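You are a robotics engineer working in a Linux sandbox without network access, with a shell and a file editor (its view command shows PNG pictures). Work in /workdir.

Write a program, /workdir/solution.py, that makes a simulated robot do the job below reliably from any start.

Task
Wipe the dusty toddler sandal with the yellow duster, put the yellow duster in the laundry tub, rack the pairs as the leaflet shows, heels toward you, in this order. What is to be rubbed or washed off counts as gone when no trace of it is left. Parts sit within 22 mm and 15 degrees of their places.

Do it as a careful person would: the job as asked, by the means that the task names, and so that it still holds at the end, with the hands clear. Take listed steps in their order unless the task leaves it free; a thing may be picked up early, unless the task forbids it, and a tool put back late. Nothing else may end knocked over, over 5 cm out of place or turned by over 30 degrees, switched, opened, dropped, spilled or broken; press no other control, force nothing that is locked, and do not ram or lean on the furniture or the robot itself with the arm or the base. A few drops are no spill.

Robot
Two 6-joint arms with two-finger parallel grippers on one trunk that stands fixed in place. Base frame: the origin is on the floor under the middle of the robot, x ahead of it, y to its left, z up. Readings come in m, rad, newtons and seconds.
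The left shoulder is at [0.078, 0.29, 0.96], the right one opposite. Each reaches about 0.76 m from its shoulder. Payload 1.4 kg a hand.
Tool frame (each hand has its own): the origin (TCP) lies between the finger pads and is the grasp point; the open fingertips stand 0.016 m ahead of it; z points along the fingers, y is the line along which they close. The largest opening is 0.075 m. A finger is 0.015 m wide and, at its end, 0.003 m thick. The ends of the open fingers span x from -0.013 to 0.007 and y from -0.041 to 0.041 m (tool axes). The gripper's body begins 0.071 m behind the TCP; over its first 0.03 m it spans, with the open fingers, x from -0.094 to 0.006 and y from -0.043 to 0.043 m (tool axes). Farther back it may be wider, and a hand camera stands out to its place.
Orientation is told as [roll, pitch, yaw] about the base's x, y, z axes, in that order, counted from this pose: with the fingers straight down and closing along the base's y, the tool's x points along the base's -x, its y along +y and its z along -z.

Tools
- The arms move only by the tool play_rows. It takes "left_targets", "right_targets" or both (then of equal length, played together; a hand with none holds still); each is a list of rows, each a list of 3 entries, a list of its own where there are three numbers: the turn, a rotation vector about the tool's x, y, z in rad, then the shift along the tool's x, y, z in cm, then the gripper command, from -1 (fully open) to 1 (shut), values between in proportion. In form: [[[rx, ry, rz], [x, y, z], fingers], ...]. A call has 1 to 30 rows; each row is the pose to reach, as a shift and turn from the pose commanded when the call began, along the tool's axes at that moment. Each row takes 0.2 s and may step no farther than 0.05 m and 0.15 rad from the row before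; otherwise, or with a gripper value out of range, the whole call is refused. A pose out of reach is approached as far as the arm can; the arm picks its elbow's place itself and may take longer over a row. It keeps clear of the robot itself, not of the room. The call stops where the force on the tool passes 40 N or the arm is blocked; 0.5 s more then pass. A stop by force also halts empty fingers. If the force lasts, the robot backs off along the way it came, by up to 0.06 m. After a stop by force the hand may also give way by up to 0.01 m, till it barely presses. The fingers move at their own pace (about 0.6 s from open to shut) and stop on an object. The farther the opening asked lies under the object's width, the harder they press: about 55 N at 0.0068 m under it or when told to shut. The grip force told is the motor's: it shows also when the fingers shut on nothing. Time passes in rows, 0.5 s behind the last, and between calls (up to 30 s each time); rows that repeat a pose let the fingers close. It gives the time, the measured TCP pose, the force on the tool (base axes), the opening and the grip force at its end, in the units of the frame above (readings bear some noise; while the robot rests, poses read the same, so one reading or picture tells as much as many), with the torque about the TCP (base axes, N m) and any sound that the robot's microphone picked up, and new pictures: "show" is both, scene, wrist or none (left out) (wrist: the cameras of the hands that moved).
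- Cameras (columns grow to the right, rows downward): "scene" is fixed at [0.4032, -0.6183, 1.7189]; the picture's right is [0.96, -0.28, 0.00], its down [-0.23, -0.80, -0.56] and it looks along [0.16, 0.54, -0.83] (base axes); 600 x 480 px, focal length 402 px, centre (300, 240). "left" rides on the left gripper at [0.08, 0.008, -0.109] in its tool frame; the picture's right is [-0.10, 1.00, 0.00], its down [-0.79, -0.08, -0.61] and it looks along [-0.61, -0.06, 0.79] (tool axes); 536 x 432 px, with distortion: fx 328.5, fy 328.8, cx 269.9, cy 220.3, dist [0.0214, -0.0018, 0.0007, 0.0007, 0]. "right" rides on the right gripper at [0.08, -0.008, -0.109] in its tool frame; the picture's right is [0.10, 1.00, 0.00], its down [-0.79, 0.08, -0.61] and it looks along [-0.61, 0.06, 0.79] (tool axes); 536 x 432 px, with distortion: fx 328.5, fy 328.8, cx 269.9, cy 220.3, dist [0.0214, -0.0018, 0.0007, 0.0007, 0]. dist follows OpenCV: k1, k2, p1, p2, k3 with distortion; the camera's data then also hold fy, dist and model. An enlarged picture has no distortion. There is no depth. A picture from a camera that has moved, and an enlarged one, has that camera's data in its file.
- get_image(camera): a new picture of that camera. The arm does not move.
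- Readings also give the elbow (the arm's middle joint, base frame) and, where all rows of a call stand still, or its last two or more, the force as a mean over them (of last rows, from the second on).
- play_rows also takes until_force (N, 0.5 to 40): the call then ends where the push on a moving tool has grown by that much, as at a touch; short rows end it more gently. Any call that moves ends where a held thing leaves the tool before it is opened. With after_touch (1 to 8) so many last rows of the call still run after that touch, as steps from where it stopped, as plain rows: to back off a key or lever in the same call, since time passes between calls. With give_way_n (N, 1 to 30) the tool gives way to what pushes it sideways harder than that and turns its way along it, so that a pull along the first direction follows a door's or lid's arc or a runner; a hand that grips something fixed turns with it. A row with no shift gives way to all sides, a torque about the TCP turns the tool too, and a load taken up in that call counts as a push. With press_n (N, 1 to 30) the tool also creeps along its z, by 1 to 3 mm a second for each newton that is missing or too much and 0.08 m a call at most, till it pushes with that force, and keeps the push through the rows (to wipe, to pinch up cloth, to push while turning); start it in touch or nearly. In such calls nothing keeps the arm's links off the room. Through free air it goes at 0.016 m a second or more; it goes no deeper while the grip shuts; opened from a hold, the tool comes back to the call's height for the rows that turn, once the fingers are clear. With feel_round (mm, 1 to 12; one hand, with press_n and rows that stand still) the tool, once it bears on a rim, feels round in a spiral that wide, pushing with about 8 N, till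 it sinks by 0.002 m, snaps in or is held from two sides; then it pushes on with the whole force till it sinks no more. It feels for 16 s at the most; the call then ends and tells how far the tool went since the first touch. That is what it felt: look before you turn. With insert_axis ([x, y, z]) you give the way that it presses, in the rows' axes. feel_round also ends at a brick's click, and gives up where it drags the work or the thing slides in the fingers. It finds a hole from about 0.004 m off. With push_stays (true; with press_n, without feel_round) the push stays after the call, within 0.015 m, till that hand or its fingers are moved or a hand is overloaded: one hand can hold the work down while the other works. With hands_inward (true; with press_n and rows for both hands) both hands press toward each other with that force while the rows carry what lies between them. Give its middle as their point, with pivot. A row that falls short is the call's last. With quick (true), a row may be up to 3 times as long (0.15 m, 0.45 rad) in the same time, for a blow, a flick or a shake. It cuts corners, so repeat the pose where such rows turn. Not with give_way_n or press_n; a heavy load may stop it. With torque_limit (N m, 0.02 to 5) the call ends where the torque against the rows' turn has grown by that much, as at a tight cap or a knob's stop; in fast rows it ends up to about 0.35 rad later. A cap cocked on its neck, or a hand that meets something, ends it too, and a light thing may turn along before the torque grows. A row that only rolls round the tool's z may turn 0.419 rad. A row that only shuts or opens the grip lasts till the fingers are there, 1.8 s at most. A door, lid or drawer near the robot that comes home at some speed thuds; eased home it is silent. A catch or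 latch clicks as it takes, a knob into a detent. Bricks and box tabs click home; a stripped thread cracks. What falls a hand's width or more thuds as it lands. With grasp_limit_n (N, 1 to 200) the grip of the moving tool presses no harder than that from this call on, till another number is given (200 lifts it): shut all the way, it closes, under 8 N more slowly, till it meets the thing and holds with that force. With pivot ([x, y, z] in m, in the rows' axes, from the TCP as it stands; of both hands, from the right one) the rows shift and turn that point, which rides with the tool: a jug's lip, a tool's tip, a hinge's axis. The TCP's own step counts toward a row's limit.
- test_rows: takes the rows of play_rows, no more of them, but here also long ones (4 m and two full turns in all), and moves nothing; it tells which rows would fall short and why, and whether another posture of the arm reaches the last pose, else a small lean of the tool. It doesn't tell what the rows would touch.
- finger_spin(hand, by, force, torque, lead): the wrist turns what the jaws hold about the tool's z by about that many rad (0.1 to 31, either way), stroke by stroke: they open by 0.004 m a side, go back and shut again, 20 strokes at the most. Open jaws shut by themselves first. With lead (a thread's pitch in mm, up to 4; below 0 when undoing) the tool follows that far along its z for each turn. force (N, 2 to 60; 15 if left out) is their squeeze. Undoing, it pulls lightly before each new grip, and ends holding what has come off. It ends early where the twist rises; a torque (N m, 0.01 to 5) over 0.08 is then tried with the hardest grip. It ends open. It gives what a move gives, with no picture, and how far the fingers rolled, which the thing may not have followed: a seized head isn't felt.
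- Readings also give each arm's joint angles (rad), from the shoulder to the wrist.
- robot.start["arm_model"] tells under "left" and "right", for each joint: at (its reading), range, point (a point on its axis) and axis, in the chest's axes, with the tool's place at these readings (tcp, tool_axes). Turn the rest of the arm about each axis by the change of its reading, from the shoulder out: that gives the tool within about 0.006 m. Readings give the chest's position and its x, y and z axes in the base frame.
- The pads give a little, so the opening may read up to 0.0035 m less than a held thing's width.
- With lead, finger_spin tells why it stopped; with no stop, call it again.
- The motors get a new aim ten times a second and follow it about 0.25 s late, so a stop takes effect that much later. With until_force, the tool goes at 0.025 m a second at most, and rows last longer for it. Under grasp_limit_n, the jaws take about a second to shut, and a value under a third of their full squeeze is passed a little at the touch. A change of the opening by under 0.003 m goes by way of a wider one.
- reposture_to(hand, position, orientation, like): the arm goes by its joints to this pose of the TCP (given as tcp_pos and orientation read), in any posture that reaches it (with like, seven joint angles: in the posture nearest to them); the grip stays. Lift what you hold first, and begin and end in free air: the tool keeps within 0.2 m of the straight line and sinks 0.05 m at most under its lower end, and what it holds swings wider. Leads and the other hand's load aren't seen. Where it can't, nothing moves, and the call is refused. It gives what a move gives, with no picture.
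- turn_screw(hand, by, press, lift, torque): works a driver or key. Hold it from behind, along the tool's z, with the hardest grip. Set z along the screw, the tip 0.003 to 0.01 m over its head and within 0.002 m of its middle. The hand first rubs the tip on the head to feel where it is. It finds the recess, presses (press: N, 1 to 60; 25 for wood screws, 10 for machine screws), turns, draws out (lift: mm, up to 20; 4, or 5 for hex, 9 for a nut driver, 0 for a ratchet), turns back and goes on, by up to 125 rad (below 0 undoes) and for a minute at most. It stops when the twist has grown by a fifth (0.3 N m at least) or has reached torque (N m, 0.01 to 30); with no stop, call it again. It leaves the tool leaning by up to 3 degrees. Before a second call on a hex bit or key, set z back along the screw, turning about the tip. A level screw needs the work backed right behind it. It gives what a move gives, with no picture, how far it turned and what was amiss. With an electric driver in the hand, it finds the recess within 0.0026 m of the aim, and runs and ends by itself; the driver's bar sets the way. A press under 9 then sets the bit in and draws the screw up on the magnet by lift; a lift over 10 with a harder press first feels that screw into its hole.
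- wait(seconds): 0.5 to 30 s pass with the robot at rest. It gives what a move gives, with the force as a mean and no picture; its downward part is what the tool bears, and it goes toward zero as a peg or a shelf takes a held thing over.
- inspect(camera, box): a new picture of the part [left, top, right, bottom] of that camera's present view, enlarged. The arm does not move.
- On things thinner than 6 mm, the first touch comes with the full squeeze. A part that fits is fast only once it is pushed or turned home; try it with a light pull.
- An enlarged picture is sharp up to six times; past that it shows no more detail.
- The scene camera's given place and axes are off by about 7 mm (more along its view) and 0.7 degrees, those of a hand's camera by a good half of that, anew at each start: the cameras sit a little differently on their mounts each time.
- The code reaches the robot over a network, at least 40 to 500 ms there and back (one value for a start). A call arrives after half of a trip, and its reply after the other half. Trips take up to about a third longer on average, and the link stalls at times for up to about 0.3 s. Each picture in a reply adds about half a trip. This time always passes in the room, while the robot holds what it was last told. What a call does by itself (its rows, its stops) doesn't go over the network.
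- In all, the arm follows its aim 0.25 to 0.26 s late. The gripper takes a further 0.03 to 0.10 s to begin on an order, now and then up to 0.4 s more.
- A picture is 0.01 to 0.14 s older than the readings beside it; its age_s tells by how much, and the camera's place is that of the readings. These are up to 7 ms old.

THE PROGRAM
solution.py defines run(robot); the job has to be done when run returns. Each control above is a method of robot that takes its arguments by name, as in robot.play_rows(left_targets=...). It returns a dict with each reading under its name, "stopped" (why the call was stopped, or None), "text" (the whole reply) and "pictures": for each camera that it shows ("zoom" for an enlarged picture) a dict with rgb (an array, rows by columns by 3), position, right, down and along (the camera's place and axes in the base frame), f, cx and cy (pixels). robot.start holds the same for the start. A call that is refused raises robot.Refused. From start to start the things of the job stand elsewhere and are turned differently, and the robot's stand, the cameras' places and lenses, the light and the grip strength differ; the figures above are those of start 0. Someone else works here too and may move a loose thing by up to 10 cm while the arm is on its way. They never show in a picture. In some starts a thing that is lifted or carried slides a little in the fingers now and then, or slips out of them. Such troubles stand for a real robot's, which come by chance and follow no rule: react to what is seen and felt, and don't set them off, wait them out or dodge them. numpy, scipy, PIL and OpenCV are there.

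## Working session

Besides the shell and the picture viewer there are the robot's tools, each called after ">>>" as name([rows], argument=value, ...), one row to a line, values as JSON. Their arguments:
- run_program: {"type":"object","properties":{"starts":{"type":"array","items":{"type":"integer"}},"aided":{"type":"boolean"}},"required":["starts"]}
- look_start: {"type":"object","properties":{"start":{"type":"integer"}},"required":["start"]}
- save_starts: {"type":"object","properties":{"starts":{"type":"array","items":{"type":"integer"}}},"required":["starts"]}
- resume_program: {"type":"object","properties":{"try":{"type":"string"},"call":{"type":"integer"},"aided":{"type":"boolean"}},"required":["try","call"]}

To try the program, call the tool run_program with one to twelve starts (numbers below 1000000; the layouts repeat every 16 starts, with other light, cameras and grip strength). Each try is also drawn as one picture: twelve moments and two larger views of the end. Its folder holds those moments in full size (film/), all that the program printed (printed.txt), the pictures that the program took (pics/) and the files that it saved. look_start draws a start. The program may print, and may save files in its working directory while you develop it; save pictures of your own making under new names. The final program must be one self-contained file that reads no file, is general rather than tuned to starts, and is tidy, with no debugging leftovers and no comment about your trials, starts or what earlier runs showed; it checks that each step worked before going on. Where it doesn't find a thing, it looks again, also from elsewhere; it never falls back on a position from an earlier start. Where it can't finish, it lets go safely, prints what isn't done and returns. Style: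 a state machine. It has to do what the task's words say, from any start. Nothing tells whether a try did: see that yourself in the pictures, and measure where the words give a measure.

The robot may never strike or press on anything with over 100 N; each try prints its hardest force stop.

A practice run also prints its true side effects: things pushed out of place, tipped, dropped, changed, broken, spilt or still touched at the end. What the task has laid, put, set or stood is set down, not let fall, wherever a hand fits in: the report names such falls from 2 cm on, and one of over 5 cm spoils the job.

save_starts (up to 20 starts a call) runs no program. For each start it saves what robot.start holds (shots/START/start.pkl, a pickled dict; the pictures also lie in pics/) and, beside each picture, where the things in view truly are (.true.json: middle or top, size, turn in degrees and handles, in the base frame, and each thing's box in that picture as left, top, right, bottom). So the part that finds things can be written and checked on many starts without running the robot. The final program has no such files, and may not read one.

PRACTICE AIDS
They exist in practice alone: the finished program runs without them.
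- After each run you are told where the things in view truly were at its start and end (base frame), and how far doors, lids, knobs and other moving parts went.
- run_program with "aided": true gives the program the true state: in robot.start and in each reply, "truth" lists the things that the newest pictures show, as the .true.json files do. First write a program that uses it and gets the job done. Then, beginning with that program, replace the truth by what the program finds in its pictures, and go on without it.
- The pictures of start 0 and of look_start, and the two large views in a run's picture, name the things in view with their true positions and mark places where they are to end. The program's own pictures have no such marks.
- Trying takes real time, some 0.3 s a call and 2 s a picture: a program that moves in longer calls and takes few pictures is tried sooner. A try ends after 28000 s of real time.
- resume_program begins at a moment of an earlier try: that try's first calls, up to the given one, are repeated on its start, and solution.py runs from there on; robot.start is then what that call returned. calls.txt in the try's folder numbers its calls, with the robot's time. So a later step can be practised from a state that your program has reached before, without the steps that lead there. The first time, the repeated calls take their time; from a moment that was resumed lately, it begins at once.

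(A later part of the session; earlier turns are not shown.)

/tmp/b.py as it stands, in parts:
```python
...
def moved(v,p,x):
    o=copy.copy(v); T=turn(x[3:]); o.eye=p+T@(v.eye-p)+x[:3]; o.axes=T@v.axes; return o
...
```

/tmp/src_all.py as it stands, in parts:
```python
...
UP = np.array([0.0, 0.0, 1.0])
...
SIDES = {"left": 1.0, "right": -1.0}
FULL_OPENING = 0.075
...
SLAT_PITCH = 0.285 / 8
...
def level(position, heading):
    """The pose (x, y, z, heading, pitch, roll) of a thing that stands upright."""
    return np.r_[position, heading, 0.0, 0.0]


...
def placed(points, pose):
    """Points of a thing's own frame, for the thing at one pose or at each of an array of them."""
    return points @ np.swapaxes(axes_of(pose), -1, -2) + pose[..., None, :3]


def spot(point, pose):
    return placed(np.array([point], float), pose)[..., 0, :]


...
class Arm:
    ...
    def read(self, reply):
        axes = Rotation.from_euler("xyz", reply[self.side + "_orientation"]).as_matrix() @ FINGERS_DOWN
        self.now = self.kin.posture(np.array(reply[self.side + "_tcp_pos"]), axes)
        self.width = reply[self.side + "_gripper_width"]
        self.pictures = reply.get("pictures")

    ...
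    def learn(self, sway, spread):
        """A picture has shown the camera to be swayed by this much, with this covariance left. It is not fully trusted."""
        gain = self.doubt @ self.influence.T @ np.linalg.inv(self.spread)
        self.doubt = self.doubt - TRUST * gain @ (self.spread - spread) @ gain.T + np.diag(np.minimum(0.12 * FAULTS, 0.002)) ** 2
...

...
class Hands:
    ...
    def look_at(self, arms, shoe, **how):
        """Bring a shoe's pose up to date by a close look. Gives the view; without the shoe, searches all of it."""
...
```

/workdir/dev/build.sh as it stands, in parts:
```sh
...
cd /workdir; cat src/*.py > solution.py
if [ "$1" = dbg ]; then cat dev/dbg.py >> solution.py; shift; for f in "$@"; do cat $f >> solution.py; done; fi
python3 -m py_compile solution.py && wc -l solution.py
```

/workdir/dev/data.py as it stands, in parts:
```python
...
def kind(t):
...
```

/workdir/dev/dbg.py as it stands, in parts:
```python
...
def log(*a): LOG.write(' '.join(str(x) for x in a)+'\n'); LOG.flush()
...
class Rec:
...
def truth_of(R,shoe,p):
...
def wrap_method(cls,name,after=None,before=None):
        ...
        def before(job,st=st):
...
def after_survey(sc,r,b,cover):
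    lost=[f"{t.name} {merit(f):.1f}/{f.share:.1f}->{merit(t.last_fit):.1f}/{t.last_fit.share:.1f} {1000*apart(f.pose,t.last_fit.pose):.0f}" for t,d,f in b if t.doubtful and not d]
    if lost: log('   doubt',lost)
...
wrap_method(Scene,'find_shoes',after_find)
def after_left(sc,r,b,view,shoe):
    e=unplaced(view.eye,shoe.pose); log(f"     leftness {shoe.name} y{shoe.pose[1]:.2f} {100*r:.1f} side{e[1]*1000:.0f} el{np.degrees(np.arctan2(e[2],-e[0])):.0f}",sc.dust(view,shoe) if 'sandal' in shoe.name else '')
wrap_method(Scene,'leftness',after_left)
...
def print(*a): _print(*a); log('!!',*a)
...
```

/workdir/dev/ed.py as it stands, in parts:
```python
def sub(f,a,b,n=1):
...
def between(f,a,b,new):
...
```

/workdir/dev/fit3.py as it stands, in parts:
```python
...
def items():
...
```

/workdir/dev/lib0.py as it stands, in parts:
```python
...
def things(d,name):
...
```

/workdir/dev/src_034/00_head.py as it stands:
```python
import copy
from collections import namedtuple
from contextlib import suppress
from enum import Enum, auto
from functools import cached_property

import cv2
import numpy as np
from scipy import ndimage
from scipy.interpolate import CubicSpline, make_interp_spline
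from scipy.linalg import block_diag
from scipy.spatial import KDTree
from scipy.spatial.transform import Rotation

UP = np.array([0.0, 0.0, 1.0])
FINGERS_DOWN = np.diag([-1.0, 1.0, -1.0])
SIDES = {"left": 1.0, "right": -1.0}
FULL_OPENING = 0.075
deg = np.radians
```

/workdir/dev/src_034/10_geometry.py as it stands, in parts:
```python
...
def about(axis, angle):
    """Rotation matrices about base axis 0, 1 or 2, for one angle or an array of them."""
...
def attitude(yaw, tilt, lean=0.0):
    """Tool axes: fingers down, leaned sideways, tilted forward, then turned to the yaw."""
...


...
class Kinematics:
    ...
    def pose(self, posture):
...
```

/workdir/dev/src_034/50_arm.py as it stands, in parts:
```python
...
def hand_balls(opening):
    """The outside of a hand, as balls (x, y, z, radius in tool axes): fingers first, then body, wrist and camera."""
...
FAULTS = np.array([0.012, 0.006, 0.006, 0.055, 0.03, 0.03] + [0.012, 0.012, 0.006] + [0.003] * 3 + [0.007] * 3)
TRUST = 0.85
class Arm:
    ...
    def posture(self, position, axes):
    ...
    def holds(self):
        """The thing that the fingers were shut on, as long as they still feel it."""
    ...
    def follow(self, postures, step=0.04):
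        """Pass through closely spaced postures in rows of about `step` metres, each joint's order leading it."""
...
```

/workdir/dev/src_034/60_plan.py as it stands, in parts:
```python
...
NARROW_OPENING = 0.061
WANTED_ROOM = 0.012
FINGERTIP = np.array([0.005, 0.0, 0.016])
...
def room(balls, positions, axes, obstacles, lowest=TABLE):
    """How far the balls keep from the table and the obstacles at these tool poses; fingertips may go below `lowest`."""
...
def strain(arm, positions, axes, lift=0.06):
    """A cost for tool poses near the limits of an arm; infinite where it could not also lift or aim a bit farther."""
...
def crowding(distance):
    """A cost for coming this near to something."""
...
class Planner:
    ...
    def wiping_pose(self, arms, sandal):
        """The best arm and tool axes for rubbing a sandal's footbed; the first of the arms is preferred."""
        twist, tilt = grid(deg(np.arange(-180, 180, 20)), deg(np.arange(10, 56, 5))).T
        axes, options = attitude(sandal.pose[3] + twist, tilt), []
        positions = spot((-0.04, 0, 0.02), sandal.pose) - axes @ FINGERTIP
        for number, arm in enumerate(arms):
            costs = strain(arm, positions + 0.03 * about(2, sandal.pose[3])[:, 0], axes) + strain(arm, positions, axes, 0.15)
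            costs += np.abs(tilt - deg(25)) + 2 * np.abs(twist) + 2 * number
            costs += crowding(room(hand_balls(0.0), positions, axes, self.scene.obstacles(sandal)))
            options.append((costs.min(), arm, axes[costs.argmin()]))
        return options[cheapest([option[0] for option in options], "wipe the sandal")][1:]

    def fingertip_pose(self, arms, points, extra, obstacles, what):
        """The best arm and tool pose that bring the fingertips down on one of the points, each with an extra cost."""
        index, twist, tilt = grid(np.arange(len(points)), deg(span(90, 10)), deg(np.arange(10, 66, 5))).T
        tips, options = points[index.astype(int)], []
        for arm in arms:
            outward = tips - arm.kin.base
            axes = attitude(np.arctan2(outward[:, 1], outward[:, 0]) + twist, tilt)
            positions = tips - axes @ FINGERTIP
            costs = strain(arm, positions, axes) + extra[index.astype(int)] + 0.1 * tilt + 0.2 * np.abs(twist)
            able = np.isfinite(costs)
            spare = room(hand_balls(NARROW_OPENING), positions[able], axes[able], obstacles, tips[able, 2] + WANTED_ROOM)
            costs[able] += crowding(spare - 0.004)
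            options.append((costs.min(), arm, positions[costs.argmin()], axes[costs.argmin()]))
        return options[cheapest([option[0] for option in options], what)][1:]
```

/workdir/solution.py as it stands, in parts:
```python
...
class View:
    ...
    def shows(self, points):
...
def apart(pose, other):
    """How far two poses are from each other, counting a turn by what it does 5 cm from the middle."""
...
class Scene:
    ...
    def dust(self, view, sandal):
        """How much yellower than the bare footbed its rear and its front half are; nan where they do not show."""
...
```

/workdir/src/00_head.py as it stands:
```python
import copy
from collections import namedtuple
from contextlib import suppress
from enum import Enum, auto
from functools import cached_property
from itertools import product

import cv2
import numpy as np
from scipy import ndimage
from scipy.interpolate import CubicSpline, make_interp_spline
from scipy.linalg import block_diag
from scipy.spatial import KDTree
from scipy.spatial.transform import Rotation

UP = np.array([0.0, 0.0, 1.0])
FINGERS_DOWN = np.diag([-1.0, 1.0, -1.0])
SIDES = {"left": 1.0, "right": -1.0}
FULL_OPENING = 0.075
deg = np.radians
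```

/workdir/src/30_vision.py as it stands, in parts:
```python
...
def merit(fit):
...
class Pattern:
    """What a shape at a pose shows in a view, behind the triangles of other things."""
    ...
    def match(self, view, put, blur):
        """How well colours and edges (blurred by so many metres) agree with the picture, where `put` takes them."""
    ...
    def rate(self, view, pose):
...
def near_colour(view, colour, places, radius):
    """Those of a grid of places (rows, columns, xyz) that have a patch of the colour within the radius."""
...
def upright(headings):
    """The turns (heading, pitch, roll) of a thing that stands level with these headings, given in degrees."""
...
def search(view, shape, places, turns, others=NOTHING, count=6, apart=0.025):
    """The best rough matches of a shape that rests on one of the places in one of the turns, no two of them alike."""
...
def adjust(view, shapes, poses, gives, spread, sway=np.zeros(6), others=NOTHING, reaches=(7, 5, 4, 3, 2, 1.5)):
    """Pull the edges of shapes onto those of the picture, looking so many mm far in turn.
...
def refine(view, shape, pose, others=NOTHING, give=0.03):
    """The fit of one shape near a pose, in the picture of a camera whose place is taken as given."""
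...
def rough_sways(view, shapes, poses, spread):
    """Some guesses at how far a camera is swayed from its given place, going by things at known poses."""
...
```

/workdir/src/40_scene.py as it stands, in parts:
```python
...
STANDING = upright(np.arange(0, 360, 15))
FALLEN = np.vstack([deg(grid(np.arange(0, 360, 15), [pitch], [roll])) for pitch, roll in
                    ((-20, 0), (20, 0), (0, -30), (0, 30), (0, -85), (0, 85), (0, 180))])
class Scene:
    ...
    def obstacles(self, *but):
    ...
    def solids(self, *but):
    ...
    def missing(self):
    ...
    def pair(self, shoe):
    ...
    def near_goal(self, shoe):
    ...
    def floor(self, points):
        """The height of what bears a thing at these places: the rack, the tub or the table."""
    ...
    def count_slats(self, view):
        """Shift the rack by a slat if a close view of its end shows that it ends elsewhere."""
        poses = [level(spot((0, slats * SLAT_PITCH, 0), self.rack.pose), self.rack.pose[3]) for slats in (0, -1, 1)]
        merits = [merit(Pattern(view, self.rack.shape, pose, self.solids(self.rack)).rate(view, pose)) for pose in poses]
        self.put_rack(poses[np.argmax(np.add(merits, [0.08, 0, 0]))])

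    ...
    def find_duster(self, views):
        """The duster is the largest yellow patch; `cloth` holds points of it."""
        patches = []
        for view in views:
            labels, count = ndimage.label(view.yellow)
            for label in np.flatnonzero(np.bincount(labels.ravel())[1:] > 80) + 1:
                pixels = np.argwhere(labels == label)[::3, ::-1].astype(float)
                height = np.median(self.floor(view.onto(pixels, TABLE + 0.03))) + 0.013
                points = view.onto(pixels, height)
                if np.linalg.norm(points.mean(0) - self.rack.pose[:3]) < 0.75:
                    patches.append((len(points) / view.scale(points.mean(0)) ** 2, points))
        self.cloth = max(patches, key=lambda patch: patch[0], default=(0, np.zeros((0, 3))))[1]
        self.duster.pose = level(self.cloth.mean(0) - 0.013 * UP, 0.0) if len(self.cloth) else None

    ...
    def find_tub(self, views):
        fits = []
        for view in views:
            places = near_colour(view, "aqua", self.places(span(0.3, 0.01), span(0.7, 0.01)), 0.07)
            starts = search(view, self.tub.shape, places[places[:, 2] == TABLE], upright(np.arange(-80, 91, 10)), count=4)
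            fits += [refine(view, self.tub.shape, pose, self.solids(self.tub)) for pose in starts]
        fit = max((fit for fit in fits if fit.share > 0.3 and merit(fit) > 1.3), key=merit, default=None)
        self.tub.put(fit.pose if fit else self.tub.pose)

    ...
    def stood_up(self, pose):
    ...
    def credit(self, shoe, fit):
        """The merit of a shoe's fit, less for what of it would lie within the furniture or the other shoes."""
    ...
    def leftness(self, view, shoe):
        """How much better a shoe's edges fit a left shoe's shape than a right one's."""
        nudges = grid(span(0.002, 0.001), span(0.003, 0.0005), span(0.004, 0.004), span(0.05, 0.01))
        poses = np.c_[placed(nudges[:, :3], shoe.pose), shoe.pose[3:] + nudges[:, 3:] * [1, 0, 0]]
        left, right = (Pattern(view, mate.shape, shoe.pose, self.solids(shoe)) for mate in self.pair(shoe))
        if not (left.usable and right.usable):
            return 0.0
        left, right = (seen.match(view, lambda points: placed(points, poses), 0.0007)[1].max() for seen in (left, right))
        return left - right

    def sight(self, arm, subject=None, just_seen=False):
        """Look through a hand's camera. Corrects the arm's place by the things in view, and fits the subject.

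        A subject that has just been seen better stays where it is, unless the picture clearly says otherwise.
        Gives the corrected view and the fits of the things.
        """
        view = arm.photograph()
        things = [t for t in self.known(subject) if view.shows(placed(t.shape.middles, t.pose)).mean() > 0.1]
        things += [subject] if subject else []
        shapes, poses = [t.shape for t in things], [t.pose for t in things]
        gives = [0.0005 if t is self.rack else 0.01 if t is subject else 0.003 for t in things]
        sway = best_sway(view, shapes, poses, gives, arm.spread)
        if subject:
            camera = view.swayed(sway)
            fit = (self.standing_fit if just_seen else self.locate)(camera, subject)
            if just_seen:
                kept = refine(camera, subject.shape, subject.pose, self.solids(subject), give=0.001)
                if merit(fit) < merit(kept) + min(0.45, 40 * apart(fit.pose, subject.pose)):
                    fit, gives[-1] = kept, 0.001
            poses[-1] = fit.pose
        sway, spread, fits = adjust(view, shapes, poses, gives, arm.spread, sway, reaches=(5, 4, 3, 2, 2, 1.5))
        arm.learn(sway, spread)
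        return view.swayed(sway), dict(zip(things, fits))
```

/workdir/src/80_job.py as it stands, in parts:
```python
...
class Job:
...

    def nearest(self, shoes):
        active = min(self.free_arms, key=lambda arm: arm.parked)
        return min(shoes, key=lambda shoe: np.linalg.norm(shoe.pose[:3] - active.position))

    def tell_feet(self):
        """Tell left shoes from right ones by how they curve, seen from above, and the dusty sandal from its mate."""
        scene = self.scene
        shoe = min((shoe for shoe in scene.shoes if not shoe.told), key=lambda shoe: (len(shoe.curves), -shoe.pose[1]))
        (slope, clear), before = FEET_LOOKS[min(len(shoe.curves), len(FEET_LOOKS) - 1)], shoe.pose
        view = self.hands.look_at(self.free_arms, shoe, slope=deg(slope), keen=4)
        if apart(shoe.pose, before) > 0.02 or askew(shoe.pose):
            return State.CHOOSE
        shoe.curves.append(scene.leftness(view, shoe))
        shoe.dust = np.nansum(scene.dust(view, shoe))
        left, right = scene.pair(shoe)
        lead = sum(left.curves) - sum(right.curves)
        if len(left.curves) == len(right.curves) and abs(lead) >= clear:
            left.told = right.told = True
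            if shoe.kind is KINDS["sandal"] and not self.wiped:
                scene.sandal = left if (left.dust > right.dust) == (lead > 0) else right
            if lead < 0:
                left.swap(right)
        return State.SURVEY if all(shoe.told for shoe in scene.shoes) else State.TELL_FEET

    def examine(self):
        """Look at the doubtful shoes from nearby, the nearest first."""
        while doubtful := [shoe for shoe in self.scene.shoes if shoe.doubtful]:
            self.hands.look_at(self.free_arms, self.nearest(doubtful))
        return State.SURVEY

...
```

```bash
cd /workdir; python3 - <<'E'
exec(open('dev/ed.py').read())
sub('40_scene.py','''        A subject that has just been seen better stays where it is, unless the picture clearly says otherwise.
        Gives the corrected view and the fits of the things.
''','''        A subject that has just been seen better stays where it is, unless the picture clearly says otherwise.
        Things that should show and do not become doubtful. Gives the corrected view and the fits of the things.
''')
sub('40_scene.py','''        arm.learn(sway, spread)
''','''        arm.learn(sway, spread)
        for thing, fit in zip(things, fits):
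            thing.doubtful |= fit.share > 0.5 and merit(fit) < 0.6
''')
sub('80_job.py','''        while doubtful := [shoe for shoe in self.scene.shoes if shoe.doubtful]:
            self.hands.look_at(self.free_arms, self.nearest(doubtful))
''','''        doubtful = [shoe for shoe in self.scene.shoes if shoe.doubtful]
        while doubtful:
            active = min(self.free_arms, key=lambda arm: arm.parked)
            doubtful.sort(key=lambda shoe: np.linalg.norm(shoe.pose[:3] - active.position))
            self.hands.look_at(self.free_arms, doubtful.pop(0))
''')
between('80_job.py','    def nearest(','    def tell_feet(','')
E
cat src/10_geometry.py; sed -n 75,142p src/20_shapes.py
```

```text
# ---------------------------------------------------------------- geometry

def turn(vector):
    return Rotation.from_rotvec(vector).as_matrix()


def turn_vector(matrix):
    return Rotation.from_matrix(matrix).as_rotvec()


def about(axis, angle):
    """Rotation matrices about base axis 0, 1 or 2, for one angle or an array of them."""
    c, s = np.cos(angle), np.sin(angle)
    i, j = (axis + 1) % 3, (axis + 2) % 3
    m = np.zeros(np.shape(angle) + (3, 3))
    m[..., axis, axis] = 1
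    m[..., i, i], m[..., j, j], m[..., j, i], m[..., i, j] = c, c, s, -s
    return m


def attitude(yaw, tilt, lean=0.0):
    """Tool axes: fingers down, leaned sideways, tilted forward, then turned to the yaw."""
    return about(2, yaw) @ about(1, -tilt) @ about(0, lean) @ FINGERS_DOWN


def wrap(angle):
    return (angle + np.pi) % (2 * np.pi) - np.pi


def grid(*axes):
    """All combinations of the values along the axes, one to a row."""
    return np.stack(np.meshgrid(*axes, indexing="ij"), -1).reshape(-1, len(axes))


def span(half, step):
    n = int(round(half / step))
    return np.arange(-n, n + 1) * step


def level(position, heading):
    """The pose (x, y, z, heading, pitch, roll) of a thing that stands upright."""
    return np.r_[position, heading, 0.0, 0.0]


def askew(pose):
    return bool(pose[4:].any())


def quarters(roll):
    """The quarter turns that a shoe has rolled by: 0 on its sole, 1 or -1 on a side, 2 or -2 upside down."""
    return round(wrap(roll) / (np.pi / 2))


def axes_of(pose):
    return about(2, pose[..., 3]) @ about(1, pose[..., 4]) @ about(0, pose[..., 5])


def placed(points, pose):
    """Points of a thing's own frame, for the thing at one pose or at each of an array of them."""
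    return points @ np.swapaxes(axes_of(pose), -1, -2) + pose[..., None, :3]


def spot(point, pose):
    return placed(np.array([point], float), pose)[..., 0, :]


def unplaced(points, pose):
    return (points - pose[:3]) @ axes_of(pose)


def clearance(eye, points, balls):
    """By how much the lines of sight to the points miss all of the balls (x, y, z, radius)."""
    rays = (points - eye) / np.linalg.norm(points - eye, axis=-1, keepdims=True)
    return (np.linalg.norm(np.cross(balls[:, None, :3] - eye, rays), axis=2) - balls[:, 3:]).min(0, initial=1.0)


LEAST_BEND = 0.25


class Kinematics:
    """Closed-form model of one arm.

    A posture holds: azimuth, rise of the upper arm, elbow bend, wrist bend, wrist swing, roll.
    """

    def __init__(self, model, chest):
        used = [0, 1, 3, 4, 5, 6]
        points = np.array(model["point"])[used] + chest
        axes = np.array(model["axis"])[used]
        tcp, tool = np.array(model["tcp"]) + chest, np.array(model["tool_axes"]).T
        along = np.linalg.lstsq(np.stack([axes[4], -axes[5]], 1), points[5] - points[4], rcond=None)[0]
        wrist = points[4] + along[0] * axes[4]
        self.base = np.array([points[0, 0], points[0, 1], points[1, 2]])
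        self.offset = np.linalg.norm(points[1] - self.base)
        self.links = [np.linalg.norm(b - a) for a, b in
                      ((points[1], points[2]), (points[2], points[3]), (points[3], wrist))]
        self.wrist = tool.T @ (wrist - tcp)
        room = np.array(model["range"])[used] - np.array(model["at"])[used, None]
        now = self.posture(tcp, tool)
        self.low, self.high = now + room[:, 0], now + room[:, 1]
        self.low[0], self.high[0] = -deg(100), deg(100)
        self.low[1], self.high[1] = now[1] - room[1, 1], now[1] - room[1, 0]
        self.low[2] = LEAST_BEND
        for joint in (4, 5):
            self.high[joint] = (room[joint, 1] - room[joint, 0]) / 2
            self.low[joint] = -self.high[joint]

    def posture(self, position, axes):
        """The postures for tool poses; for those that are too far, with the elbow at its straightest."""
        upper, fore, hand = self.links
        wrist = position + axes @ self.wrist - self.base
        azimuth = np.arctan2(wrist[..., 1], wrist[..., 0])
        m = about(2, -azimuth) @ axes @ FINGERS_DOWN
        tilt = np.arctan2(-m[..., 0, 2], m[..., 2, 2])
        swing = -np.arcsin(np.clip(m[..., 1, 2], -1, 1))
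        roll = np.arctan2(m[..., 1, 0], m[..., 1, 1])
        out = np.hypot(wrist[..., 0], wrist[..., 1]) - self.offset - hand * np.sin(tilt)
        high = wrist[..., 2] + hand * np.cos(tilt)
        reach = np.hypot(out, high)
        bend = np.arccos(np.clip((reach ** 2 - upper ** 2 - fore ** 2) / (2 * upper * fore), -1, np.cos(LEAST_BEND)))
        rise = np.arctan2(high, out) + np.arctan2(fore * np.sin(bend), upper + fore * np.cos(bend))
        return np.stack([azimuth, rise, bend, rise - bend - tilt + np.pi / 2, swing, roll], -1)

    def slack(self, posture):
        """The least room (rad) that any joint has left; with none a pose is out of reach."""
        return np.minimum(posture - self.low, self.high - posture).min(-1)

    def limited(self, posture):
        return posture.clip(self.low + 0.02, self.high - 0.02)

    def chain(self, posture):
        """Shoulder, elbow, wrist joint, wrist centre and TCP of postures, and the tool's axes."""
        azimuth, rise, bend, wrist_bend, swing, roll = np.moveaxis(np.asarray(posture), -1, 0)
        out = about(2, azimuth)[..., 0]
        joints = [self.base + self.offset * out]
        for length, slope in zip(self.links, (rise, rise - bend, rise - bend - wrist_bend)):
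            joints.append(joints[-1] + length * (np.cos(slope)[..., None] * out + np.sin(slope)[..., None] * UP))
        tilt = rise - bend - wrist_bend + np.pi / 2
        axes = about(2, azimuth) @ about(1, -tilt) @ about(0, swing) @ about(2, roll) @ FINGERS_DOWN
        joints.append(joints[-1] - axes @ self.wrist)
        return np.stack(joints, -2), axes

    def pose(self, posture):
        joints, axes = self.chain(posture)
        return joints[..., -1, :], axes


        corners = self.points[self.faces]
        for face in corners[np.argsort(corners[..., 2].max(1))]:
            cv2.fillConvexPoly(tops, ((face - low) / step).round().astype(np.int32)[:, 1::-1].copy(), face[:, 2].max())
        heights = low[2] + np.arange(size[2]) * step
        outside = (heights > np.where(tops > 0, tops, -1)[..., None]) | (heights < -step / 2)
        return low, step, (ndimage.distance_transform_edt(outside) * step).astype(np.float32)

    def distance(self, points):
        low, step, values = self.field
        index = np.clip(((points - low) / step + 0.5).astype(int), 0, np.array(values.shape) - 1)
        return values[index[..., 0], index[..., 1], index[..., 2]]


def ring(back, front, *sizes, count=28):
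    """A closed curve round a shoe, from its ends, four half widths and five heights (mm, heel to toe)."""
    angle = np.linspace(0, 2 * np.pi, count + 1)
    along = (1 - np.cos(angle)) / 2
    stations = np.array([0.15, 0.4, 0.65, 0.85])
    width = CubicSpline(stations, sizes[:4] / (2 * np.sqrt(stations * (1 - stations))))(np.clip(along, 0.05, 0.95))
    height = CubicSpline(np.linspace(0, 1, 5), sizes[4:])(along)
    return np.stack([back + along * (front - back), -np.sin(angle) * width, height], -1) / 1000


def arch(along, half_width, foot, top):
    angle = np.linspace(0, np.pi, 11)
    return np.stack([np.full(11, along), half_width * np.cos(angle),
                     foot + (top - foot) * np.abs(np.sin(angle)) ** 0.8], -1) / 1000


def shoe_shape(kind, foot):
    """The surface of a shoe, toe along x. A left shoe (foot 1) curves to the right, its mate to the left."""
    rings = np.array([ring(*row) for row in kind.rings])
    sheets = [(np.concatenate([rings[:1] * [1, 0, 1], rings, rings[-1:] * [1, 0, 1]]), kind.bands)]
    sheets += [(np.array([arch(*back), arch(*front)]), ["pink"]) for back, front in kind.straps]
    curve = CubicSpline(np.linspace(-0.075, 0.075, 6), np.array([0.3, 0.2, 1.2, 1.1, -1.0, -2.1]) / 1000)
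    for sheet, _ in sheets:
        sheet[..., 1] += foot * curve(sheet[..., 0])
    return Shape(sheets)


def rack_shape():
    def band(profile, colour):
        return np.array([[(x, y, z) for x in np.linspace(-0.086, 0.075, 5)] for y, z in profile]), [colour]

    sheets = [band([(y - 0.0145, RACK_TOP), (y + 0.0145, RACK_TOP)], "wood") for y in span(0.285, SLAT_PITCH)]
    for end in (1, -1):
        sheets.append(band([(end * 0.2995, RACK_TOP), (end * 0.2995, 0.031)], "wood"))
        sheets.append(band([(end * 0.3, 0.0), (end * 0.33, 0.0)], "table"))
    rail = ((0.075, RACK_TOP), (0.075, 0.062), (0.086, 0.062), (0.086, RACK_TOP))
    return Shape(sheets + [(np.array([[(x, y, z) for y in span(0.3, 0.05)] for x, z in rail]), ["wood"] * 3)])


def tub_shape():
    angle = np.linspace(0, 2 * np.pi, 41)
    outline = np.stack([np.cos(angle), np.sin(angle), 0 * angle], -1)
    outline /= (outline ** 14).sum(1, keepdims=True) ** (1 / 14)
    levels = ((0.95, 0.0), (1.0, 0.044), (0.93, 0.004), (0.5, 0.004), (0.0, 0.004))
    return Shape([(np.array([outline * [0.097, 0.09, 0] * size + z * UP for size, z in levels]), ["aqua"] * 4)])


def block_shape(half_length, half_width, height, colour):
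    """A rounded block, for things that only have to be kept clear of."""
    angle = np.linspace(0, 2 * np.pi, 25)
    outline = np.stack([np.cos(angle), np.sin(angle), 0 * angle], -1)
    outline *= [half_length, half_width, 0] / (outline ** 4).sum(1, keepdims=True) ** 0.25
    return Shape([(np.array([outline, outline + height * UP, 0 * outline + height * UP]), [colour] * 2)])
```

```bash
cd /workdir; python3 - <<'E'
exec(open('dev/ed.py').read())
import re
for f in ('70_skills.py','80_job.py'):
    s=open('src/'+f).read(); s=re.sub(r"\n *log\('.*","",s); open('src/'+f,'w').write(s)
sub('00_head.py','import copy\n','''"""Wipe the dusty sandal, put the duster in the tub, and rack four pairs of shoes as the leaflet shows.

Job, at the end of the file, is the state machine. It rests on
    Scene    which finds the things by matching their shapes and colours to the pictures,
    Planner  which chooses grasps and viewpoints that an arm can reach with room for the hand,
    Hands    which looks, picks, places and wipes, and checks each of these,
    Arm      which plays the paths and learns from its camera where its soft joints truly put the hand.
Lengths are in metres and angles in radians unless said otherwise.
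"""

import copy
''')
sub('10_geometry.py','''def attitude(yaw, tilt, lean=0.0):
    """Tool axes: fingers down, leaned sideways, tilted forward, then turned to the yaw."""
    return about(2, yaw) @ about(1, -tilt) @ about(0, lean) @ FINGERS_DOWN
''','''def attitude(yaw, tilt):
    """Tool axes: fingers down, tilted forward, then turned to the yaw."""
    return about(2, yaw) @ about(1, -tilt) @ FINGERS_DOWN
''')
d=open('dev/dbg.py').read()
d=d.replace("def after_left(","wrap_method(Scene,'dust',lambda sc,r,b,view,s:'sandal' in s.name and log('   dust',r,truth_of(sc.robot,s,s.pose)))\ndef after_left(",1)
d=d.replace(",sc.dust(view,shoe) if 'sandal' in shoe.name else ''","")
d=d.replace('''    lost=[f"{t.name} {merit(f):.1f}/{f.share:.1f}->{merit(t.last_fit):.1f}/{t.last_fit.share:.1f} {1000*apart(f.pose,t.last_fit.pose):.0f}" for t,d,f in b if t.doubtful and not d]''',
'''    lost=[f"{t.name} {merit(f):.1f}/{f.share:.1f}->{merit(t.last_fit):.1f}/{t.last_fit.share:.1f} {1000*apart(f.pose,t.last_fit.pose):.0f}" for t,d,f in [(t,d,f or t.last_fit) for t,d,f in b] if t.doubtful and not d and t.last_fit]''')
open('dev/dbg.py','w').write(d)
E
dev/build.sh; cat > dev/lint.py <<'E'
import ast,re,builtins
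s=open('/workdir/solution.py').read(); t=ast.parse(s)
words=re.findall(r'\w+',s)
defs=set()
for n in ast.walk(t):
    if isinstance(n,(ast.FunctionDef,ast.ClassDef)): defs.add(n.name)
    if isinstance(n,ast.alias): defs.add(n.asname or n.name)
    if isinstance(n,ast.Name) and isinstance(n.ctx,ast.Store): defs.add(n.id)
    if isinstance(n,ast.arg): defs.add(n.arg)
    if isinstance(n,ast.ExceptHandler) and n.name: defs.add(n.name)
attrs={n.attr for n in ast.walk(t) if isinstance(n,ast.Attribute) and isinstance(n.ctx,ast.Store)}
loads={n.attr for n in ast.walk(t) if isinstance(n,ast.Attribute) and isinstance(n.ctx,ast.Load)}
names={n.id for n in ast.walk(t) if isinstance(n,ast.Name) and isinstance(n.ctx,ast.Load)}
print('unused',sorted(d for d in defs|attrs if d not in names|loads))
print('undefined',sorted(names-defs-set(dir(builtins))))
for f in ast.walk(t):
    if isinstance(f,ast.FunctionDef):
        st={n.id for n in ast.walk(f) if isinstance(n,ast.Name) and isinstance(n.ctx,ast.Store)}|{a.arg for a in f.args.args}
        ld={n.id for n in ast.walk(f) if isinstance(n,ast.Name) and isinstance(n.ctx,ast.Load)}
        if st-ld-{'self','_'}: print(f.name,st-ld-{'self','_'})
print('long lines',[(i+1,len(l)) for i,l in enumerate(s.split('\n')) if len(l)>125])
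print('blank runs',[m.start() for m in re.finditer(r'\n{4,}',s)])
E
python3 dev/lint.py
```

```text
2006 solution.py
unused ['_', 'align', 'approach', 'check_dust', 'choose', 'examine', 'fetch_duster', 'give_up', 'look_around', 'recover', 'stow_duster', 'tell_feet', 'unhook']
undefined []
find_duster {'count'}
long lines [(567, 129), (637, 133), (650, 126), (839, 127), (961, 129), (1108, 128), (1168, 129), (1320, 127), (1331, 132), (1333, 133), (1435, 127), (1603, 133), (1653, 132)]
blank runs []
```

```bash
cd /workdir; sed -i 's/labels, count = ndimage.label(view.yellow)/labels = ndimage.label(view.yellow)[0]/' src/40_scene.py; awk 'length>120{print FILENAME":"FNR": "$0}' src/*.py
```

```text
src/30_vision.py:185:                 colour, edges = pattern.match(view, lambda points: placed(points, middle) + (part - middle[:3])[:, None], 0.0035)
src/30_vision.py:210:             return state[:6], np.linalg.inv(normal)[:6, :6], [pattern.rate(camera, pose) for pattern, pose in zip(seen, now)]
src/30_vision.py:255:     return max((adjust(view, shapes, poses, gives, spread, sway) for sway in rough_sways(view, shapes, poses, spread)), key=score)[0]
src/30_vision.py:268:     lines = np.array([[(-45.5, 1.5, -29), (-5.5, 0, 16.5)], [(4.5, 3, 16.5), (6.5, 7, -14)], [(6.5, 7, -14), (6.5, 23, -51)]])
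src/40_scene.py:178:                 thing.doubtful |= merit(fit) < merit(before) - 0.5 or merit(fit) > 1.3 and apart(fit.pose, before.pose) > 0.012
src/40_scene.py:184:         """The sway of a camera and the fit of the rack that agree best. Its slats repeat, so each pitch is tried anew."""
src/40_scene.py:200:         """Find the rack with the scene camera, and correct that camera's place by it. A known rack has to have moved."""
src/40_scene.py:219:         merits = [merit(Pattern(view, self.rack.shape, pose, self.solids(self.rack)).rate(view, pose)) for pose in poses]
src/40_scene.py:254:             starts = search(view, self.tub.shape, places[places[:, 2] == TABLE], upright(np.arange(-80, 91, 10)), count=4)
src/40_scene.py:275:                 if shoe.foot < 0 and self.pair(shoe)[0] in self.missing() or turns is FALLEN and not shoe.last_place.any():
src/40_scene.py:300:         starts = [self.stood_up(shoe.pose), *search(view, shoe.shape, places, STANDING + [shoe.pose[3], 0, 0], others, 4, 0.012)]
src/40_scene.py:301:         return max((refine(view, shoe.shape, start, others) for start in starts), key=lambda fit: self.credit(shoe, fit))
src/40_scene.py:379:         left, right = (seen.match(view, lambda points: placed(points, poses), 0.0007)[1].max() for seen in (left, right))
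src/50_arm.py:39:         postures = np.linspace([1.15, 1.5, 1.6, 1.45, 0, 0], [1.7, 1.75, 2.0, 1.3, 0, 0], 6) * [SIDES[self.side], 1, 1, 1, 1, 1]
src/50_arm.py:97:         """A picture has shown the camera to be swayed by this much, with this covariance left. It is not fully trusted."""
src/50_arm.py:99:         self.doubt = self.doubt - TRUST * gain @ (self.spread - spread) @ gain.T + np.diag(np.minimum(0.12 * FAULTS, 0.002)) ** 2
src/50_arm.py:177:             self.follow(self.wanted + np.linspace(0, 0.8, 5)[1:, None] * (self.posture(position, axes) - self.now), 0.008)
src/60_plan.py:64:         """The grasps that take a shoe from above however it lies: across its width, or on its side across its height."""
src/60_plan.py:71:                 holds.append(((station, 0, 0.01 if turns else shoe.kind.grip_height), NARROW_OPENING + 0.2 * (station + 0.05)))
src/60_plan.py:82:             row[positions[:, 2] + FINGERTIP[2] * axes[:, 2, 2] - grasp.opening / 2 * np.abs(axes[:, 2, 1]) < floor - 0.004] = np.inf
src/60_plan.py:84:             row[able] += crowding(room(hand_balls(grasp.opening), positions[able], axes[able], obstacles, floor[able] + WANTED_ROOM))
src/60_plan.py:99:         """Free poses for a shoe taken at this roll: upright, or if it lay tumbled, rolled on so far that it tips further."""
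src/60_plan.py:186:             costs[able] += crowding(room(hand_balls(FULL_OPENING), positions[able], axes[able], self.scene.obstacles()) - 0.01)
src/60_plan.py:196:             costs = strain(arm, positions + 0.03 * about(2, sandal.pose[3])[:, 0], axes) + strain(arm, positions, axes, 0.15)
src/60_plan.py:212:             spare = room(hand_balls(NARROW_OPENING), positions[able], axes[able], obstacles, tips[able, 2] + WANTED_ROOM)
src/70_skills.py:137:         arm, position, axes = self.planner.fingertip_pose(self.arms, points, extra, scene.obstacles(scene.duster), "take the duster")
src/70_skills.py:187:             balls = np.vstack([arm.balls(arm.posture(positions[number], axes[number])), np.r_[positions[number] - 0.07 * UP, 0.07]])
src/80_job.py:64:         undone = ["the sandal is not wiped clean"] * (not self.clean) + ["the duster is not in the tub"] * (not self.stowed)
src/80_job.py:65:         undone += [f"the {shoe.name} is not at its place" for shoe in self.scene.shoes if not self.scene.near_goal(shoe)]
src/80_job.py:155:         """Take the arms out of the scene camera's way and search its view; if in vain, first settle what is in doubt."""
src/80_job.py:260:         """A sandal that is gone after a wipe may hang on the duster: lower that to where it stood and draw it off again."""
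src/80_job.py:275:         arm, position, axes = self.planner.fingertip_pose(self.arms, points, extra, scene.obstacles(), "reach into the tub")
```

```bash
cd /workdir; python3 - <<'E'
exec(open('dev/ed.py').read())
V,S,A,P,K,J='30_vision.py','40_scene.py','50_arm.py','60_plan.py','70_skills.py','80_job.py'
sub(V,'''                colour, edges = pattern.match(view, lambda points: placed(points, middle) + (part - middle[:3])[:, None], 0.0035)
''','''                shifts = (part - middle[:3])[:, None]
                colour, edges = pattern.match(view, lambda points: placed(points, middle) + shifts, 0.0035)
''')
sub(V,'''            return state[:6], np.linalg.inv(normal)[:6, :6], [pattern.rate(camera, pose) for pattern, pose in zip(seen, now)]
''','''            fits = [pattern.rate(camera, pose) for pattern, pose in zip(seen, now)]
            return state[:6], np.linalg.inv(normal)[:6, :6], fits
''')
sub(V,'''    return max((adjust(view, shapes, poses, gives, spread, sway) for sway in rough_sways(view, shapes, poses, spread)), key=score)[0]
''','''    guesses = rough_sways(view, shapes, poses, spread)
    return max((adjust(view, shapes, poses, gives, spread, sway) for sway in guesses), key=score)[0]
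''')
sub(V,'''[(4.5, 3, 16.5), (6.5, 7, -14)], [(6.5''','''[(4.5, 3, 16.5), (6.5, 7, -14)],
                      [(6.5''')
sub(S,'''                thing.doubtful |= merit(fit) < merit(before) - 0.5 or merit(fit) > 1.3 and apart(fit.pose, before.pose) > 0.012
''','''                shifted = merit(fit) > 1.3 and apart(fit.pose, before.pose) > 0.012
                thing.doubtful |= shifted or merit(fit) < merit(before) - 0.5
''')
sub(S,'"""The sway of a camera and the fit of the rack that agree best. Its slats repeat, so each pitch is tried anew."""','"""The camera\'s sway and the rack\'s fit that agree best. The slats repeat, so each pitch is tried anew."""')
sub(S,'"""Find the rack with the scene camera, and correct that camera\'s place by it. A known rack has to have moved."""','"""Find the rack, unless it is known and unmoved, and correct the scene camera\'s place by it."""')
sub(S,'''        poses = [level(spot((0, slats * SLAT_PITCH, 0), self.rack.pose), self.rack.pose[3]) for slats in (0, -1, 1)]
        merits = [merit(Pattern(view, self.rack.shape, pose, self.solids(self.rack)).rate(view, pose)) for pose in poses]
''','''        rack = self.rack
        poses = [level(spot((0, slats * SLAT_PITCH, 0), rack.pose), rack.pose[3]) for slats in (0, -1, 1)]
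        merits = [merit(Pattern(view, rack.shape, pose, self.solids(rack)).rate(view, pose)) for pose in poses]
''')
sub(S,'''        fits = []
        for view in views:
            places = near_colour(view, "aqua"''','''        fits, turns = [], upright(np.arange(-80, 91, 10))
        for view in views:
            places = near_colour(view, "aqua"''')
sub(S,'TABLE], upright(np.arange(-80, 91, 10)), count=4)','TABLE], turns, count=4)')
sub(S,'''                if shoe.foot < 0 and self.pair(shoe)[0] in self.missing() or turns is FALLEN and not shoe.last_place.any():
''','''                sought_already = shoe.foot < 0 and self.pair(shoe)[0] in self.missing()
                if sought_already or turns is FALLEN and not shoe.last_place.any():
''')
sub(S,'''        starts = [self.stood_up(shoe.pose), *search(view, shoe.shape, places, STANDING + [shoe.pose[3], 0, 0], others, 4, 0.012)]
        return max((refine(view, shoe.shape, start, others) for start in starts), key=lambda fit: self.credit(shoe, fit))
''','''        starts = search(view, shoe.shape, places, STANDING + [shoe.pose[3], 0, 0], others, 4, 0.012)
        fits = [refine(view, shoe.shape, start, others) for start in [self.stood_up(shoe.pose), *starts]]
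        return max(fits, key=lambda fit: self.credit(shoe, fit))
''')
sub(S,'''        left, right = (Pattern(view, mate.shape, shoe.pose, self.solids(shoe)) for mate in self.pair(shoe))
        if not (left.usable and right.usable):
            return 0.0
        left, right = (seen.match(view, lambda points: placed(points, poses), 0.0007)[1].max() for seen in (left, right))
''','''        both = [Pattern(view, mate.shape, shoe.pose, self.solids(shoe)) for mate in self.pair(shoe)]
        if not all(seen.usable for seen in both):
            return 0.0
        left, right = (seen.match(view, lambda points: placed(points, poses), 0.0007)[1].max() for seen in both)
''')
sub(A,'''[1.7, 1.75, 2.0, 1.3, 0, 0], 6) * [SIDES[self.side], 1, 1, 1, 1, 1]
''','''[1.7, 1.75, 2.0, 1.3, 0, 0], 6)
        postures[:, 0] *= SIDES[self.side]
''')
sub(A,'"""A picture has shown the camera to be swayed by this much, with this covariance left. It is not fully trusted."""','"""A picture, not fully trusted, has shown the camera to be swayed by this much, with this covariance left."""')
sub(A,'''        self.doubt = self.doubt - TRUST * gain @ (self.spread - spread) @ gain.T + np.diag(np.minimum(0.12 * FAULTS, 0.002)) ** 2
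''','''        drift = np.diag(np.minimum(0.12 * FAULTS, 0.002)) ** 2
        self.doubt = self.doubt - TRUST * gain @ (self.spread - spread) @ gain.T + drift
''')
sub(A,'''            self.follow(self.wanted + np.linspace(0, 0.8, 5)[1:, None] * (self.posture(position, axes) - self.now), 0.008)
''','''            lags = self.posture(position, axes) - self.now
            self.follow(self.wanted + np.linspace(0, 0.8, 5)[1:, None] * lags, 0.008)
''')
sub(P,'"""The grasps that take a shoe from above however it lies: across its width, or on its side across its height."""','"""The grasps that take a shoe from above however it lies: across its width or, on its side, its height."""')
sub(P,'''                holds.append(((station, 0, 0.01 if turns else shoe.kind.grip_height), NARROW_OPENING + 0.2 * (station + 0.05)))
''','''                height = 0.01 if turns else shoe.kind.grip_height
                holds.append(((station, 0, height), NARROW_OPENING + 0.2 * (station + 0.05)))
''')
sub(P,'''            row[positions[:, 2] + FINGERTIP[2] * axes[:, 2, 2] - grasp.opening / 2 * np.abs(axes[:, 2, 1]) < floor - 0.004] = np.inf
''','''            lower_tip = positions[:, 2] + FINGERTIP[2] * axes[:, 2, 2] - grasp.opening / 2 * np.abs(axes[:, 2, 1])
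            row[lower_tip < floor - 0.004] = np.inf
''')
sub(P,'''            row[able] += crowding(room(hand_balls(grasp.opening), positions[able], axes[able], obstacles, floor[able] + WANTED_ROOM))
''','''            spare = room(hand_balls(grasp.opening), positions[able], axes[able], obstacles, floor[able] + WANTED_ROOM)
            row[able] += crowding(spare)
''')
sub(P,'"""Free poses for a shoe taken at this roll: upright, or if it lay tumbled, rolled on so far that it tips further."""','"""Free poses for a shoe taken at this roll: upright or, if it lay tumbled, rolled so far that it tips on."""')
sub(P,'''            costs[able] += crowding(room(hand_balls(FULL_OPENING), positions[able], axes[able], self.scene.obstacles()) - 0.01)
''','''            spare = room(hand_balls(FULL_OPENING), positions[able], axes[able], self.scene.obstacles())
            costs[able] += crowding(spare - 0.01)
''')
sub(P,'''        for number, arm in enumerate(arms):
            costs = strain(arm, positions + 0.03 * about(2, sandal.pose[3])[:, 0], axes) + strain(arm, positions, axes, 0.15)
''','''        forward = 0.03 * about(2, sandal.pose[3])[:, 0]
        for number, arm in enumerate(arms):
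            costs = strain(arm, positions + forward, axes) + strain(arm, positions, axes, 0.15)
''')
sub(P,'''            spare = room(hand_balls(NARROW_OPENING), positions[able], axes[able], obstacles, tips[able, 2] + WANTED_ROOM)
''','''            spare = room(balls, positions[able], axes[able], obstacles, tips[able, 2] + WANTED_ROOM)
''')
sub(P,'''        tips, options = points[index.astype(int)], []
        for arm in arms:
''','''        tips, balls, options = points[index.astype(int)], hand_balls(NARROW_OPENING), []
        for arm in self.arms:
''')
sub(P,'def fingertip_pose(self, arms, points,','def fingertip_pose(self, points,')
sub(K,'''        arm, position, axes = self.planner.fingertip_pose(self.arms, points, extra, scene.obstacles(scene.duster), "take the duster")
''','''        obstacles = scene.obstacles(scene.duster)
        arm, position, axes = self.planner.fingertip_pose(points, extra, obstacles, "take the duster")
''')
sub(J,'fingertip_pose(self.arms, points,','fingertip_pose(points,')
sub(K,'''            balls = np.vstack([arm.balls(arm.posture(positions[number], axes[number])), np.r_[positions[number] - 0.07 * UP, 0.07]])
''','''            duster = np.r_[positions[number] - 0.07 * UP, 0.07]
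            balls = np.vstack([arm.balls(arm.posture(positions[number], axes[number])), duster])
''')
sub(J,'''        undone = ["the sandal is not wiped clean"] * (not self.clean) + ["the duster is not in the tub"] * (not self.stowed)
        undone += [f"the {shoe.name} is not at its place" for shoe in self.scene.shoes if not self.scene.near_goal(shoe)]
''','''        checks = {"the sandal is not wiped clean": self.clean, "the duster is not in the tub": self.stowed}
        checks.update({f"the {shoe.name} is not racked": self.scene.near_goal(shoe) for shoe in self.scene.shoes})
        undone = [complaint for complaint, met in checks.items() if not met]
''')
sub(J,'"""Take the arms out of the scene camera\'s way and search its view; if in vain, first settle what is in doubt."""','"""Take the arms out of the scene camera\'s way and search its view; if in vain, settle any doubts first."""')
sub(J,'"""A sandal that is gone after a wipe may hang on the duster: lower that to where it stood and draw it off again."""','"""A sandal that is gone after a wipe may hang on the duster: set that down there and draw it off again."""')
E
awk 'length>120{print FILENAME":"FNR": "$0}' src/*.py; dev/build.sh; python3 dev/lint.py; dev/build.sh dbg
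```

```text
2025 solution.py
unused ['_', 'align', 'approach', 'check_dust', 'choose', 'examine', 'fetch_duster', 'give_up', 'look_around', 'recover', 'stow_duster', 'tell_feet', 'unhook']
undefined []
long lines []
blank runs []
2118 solution.py
```

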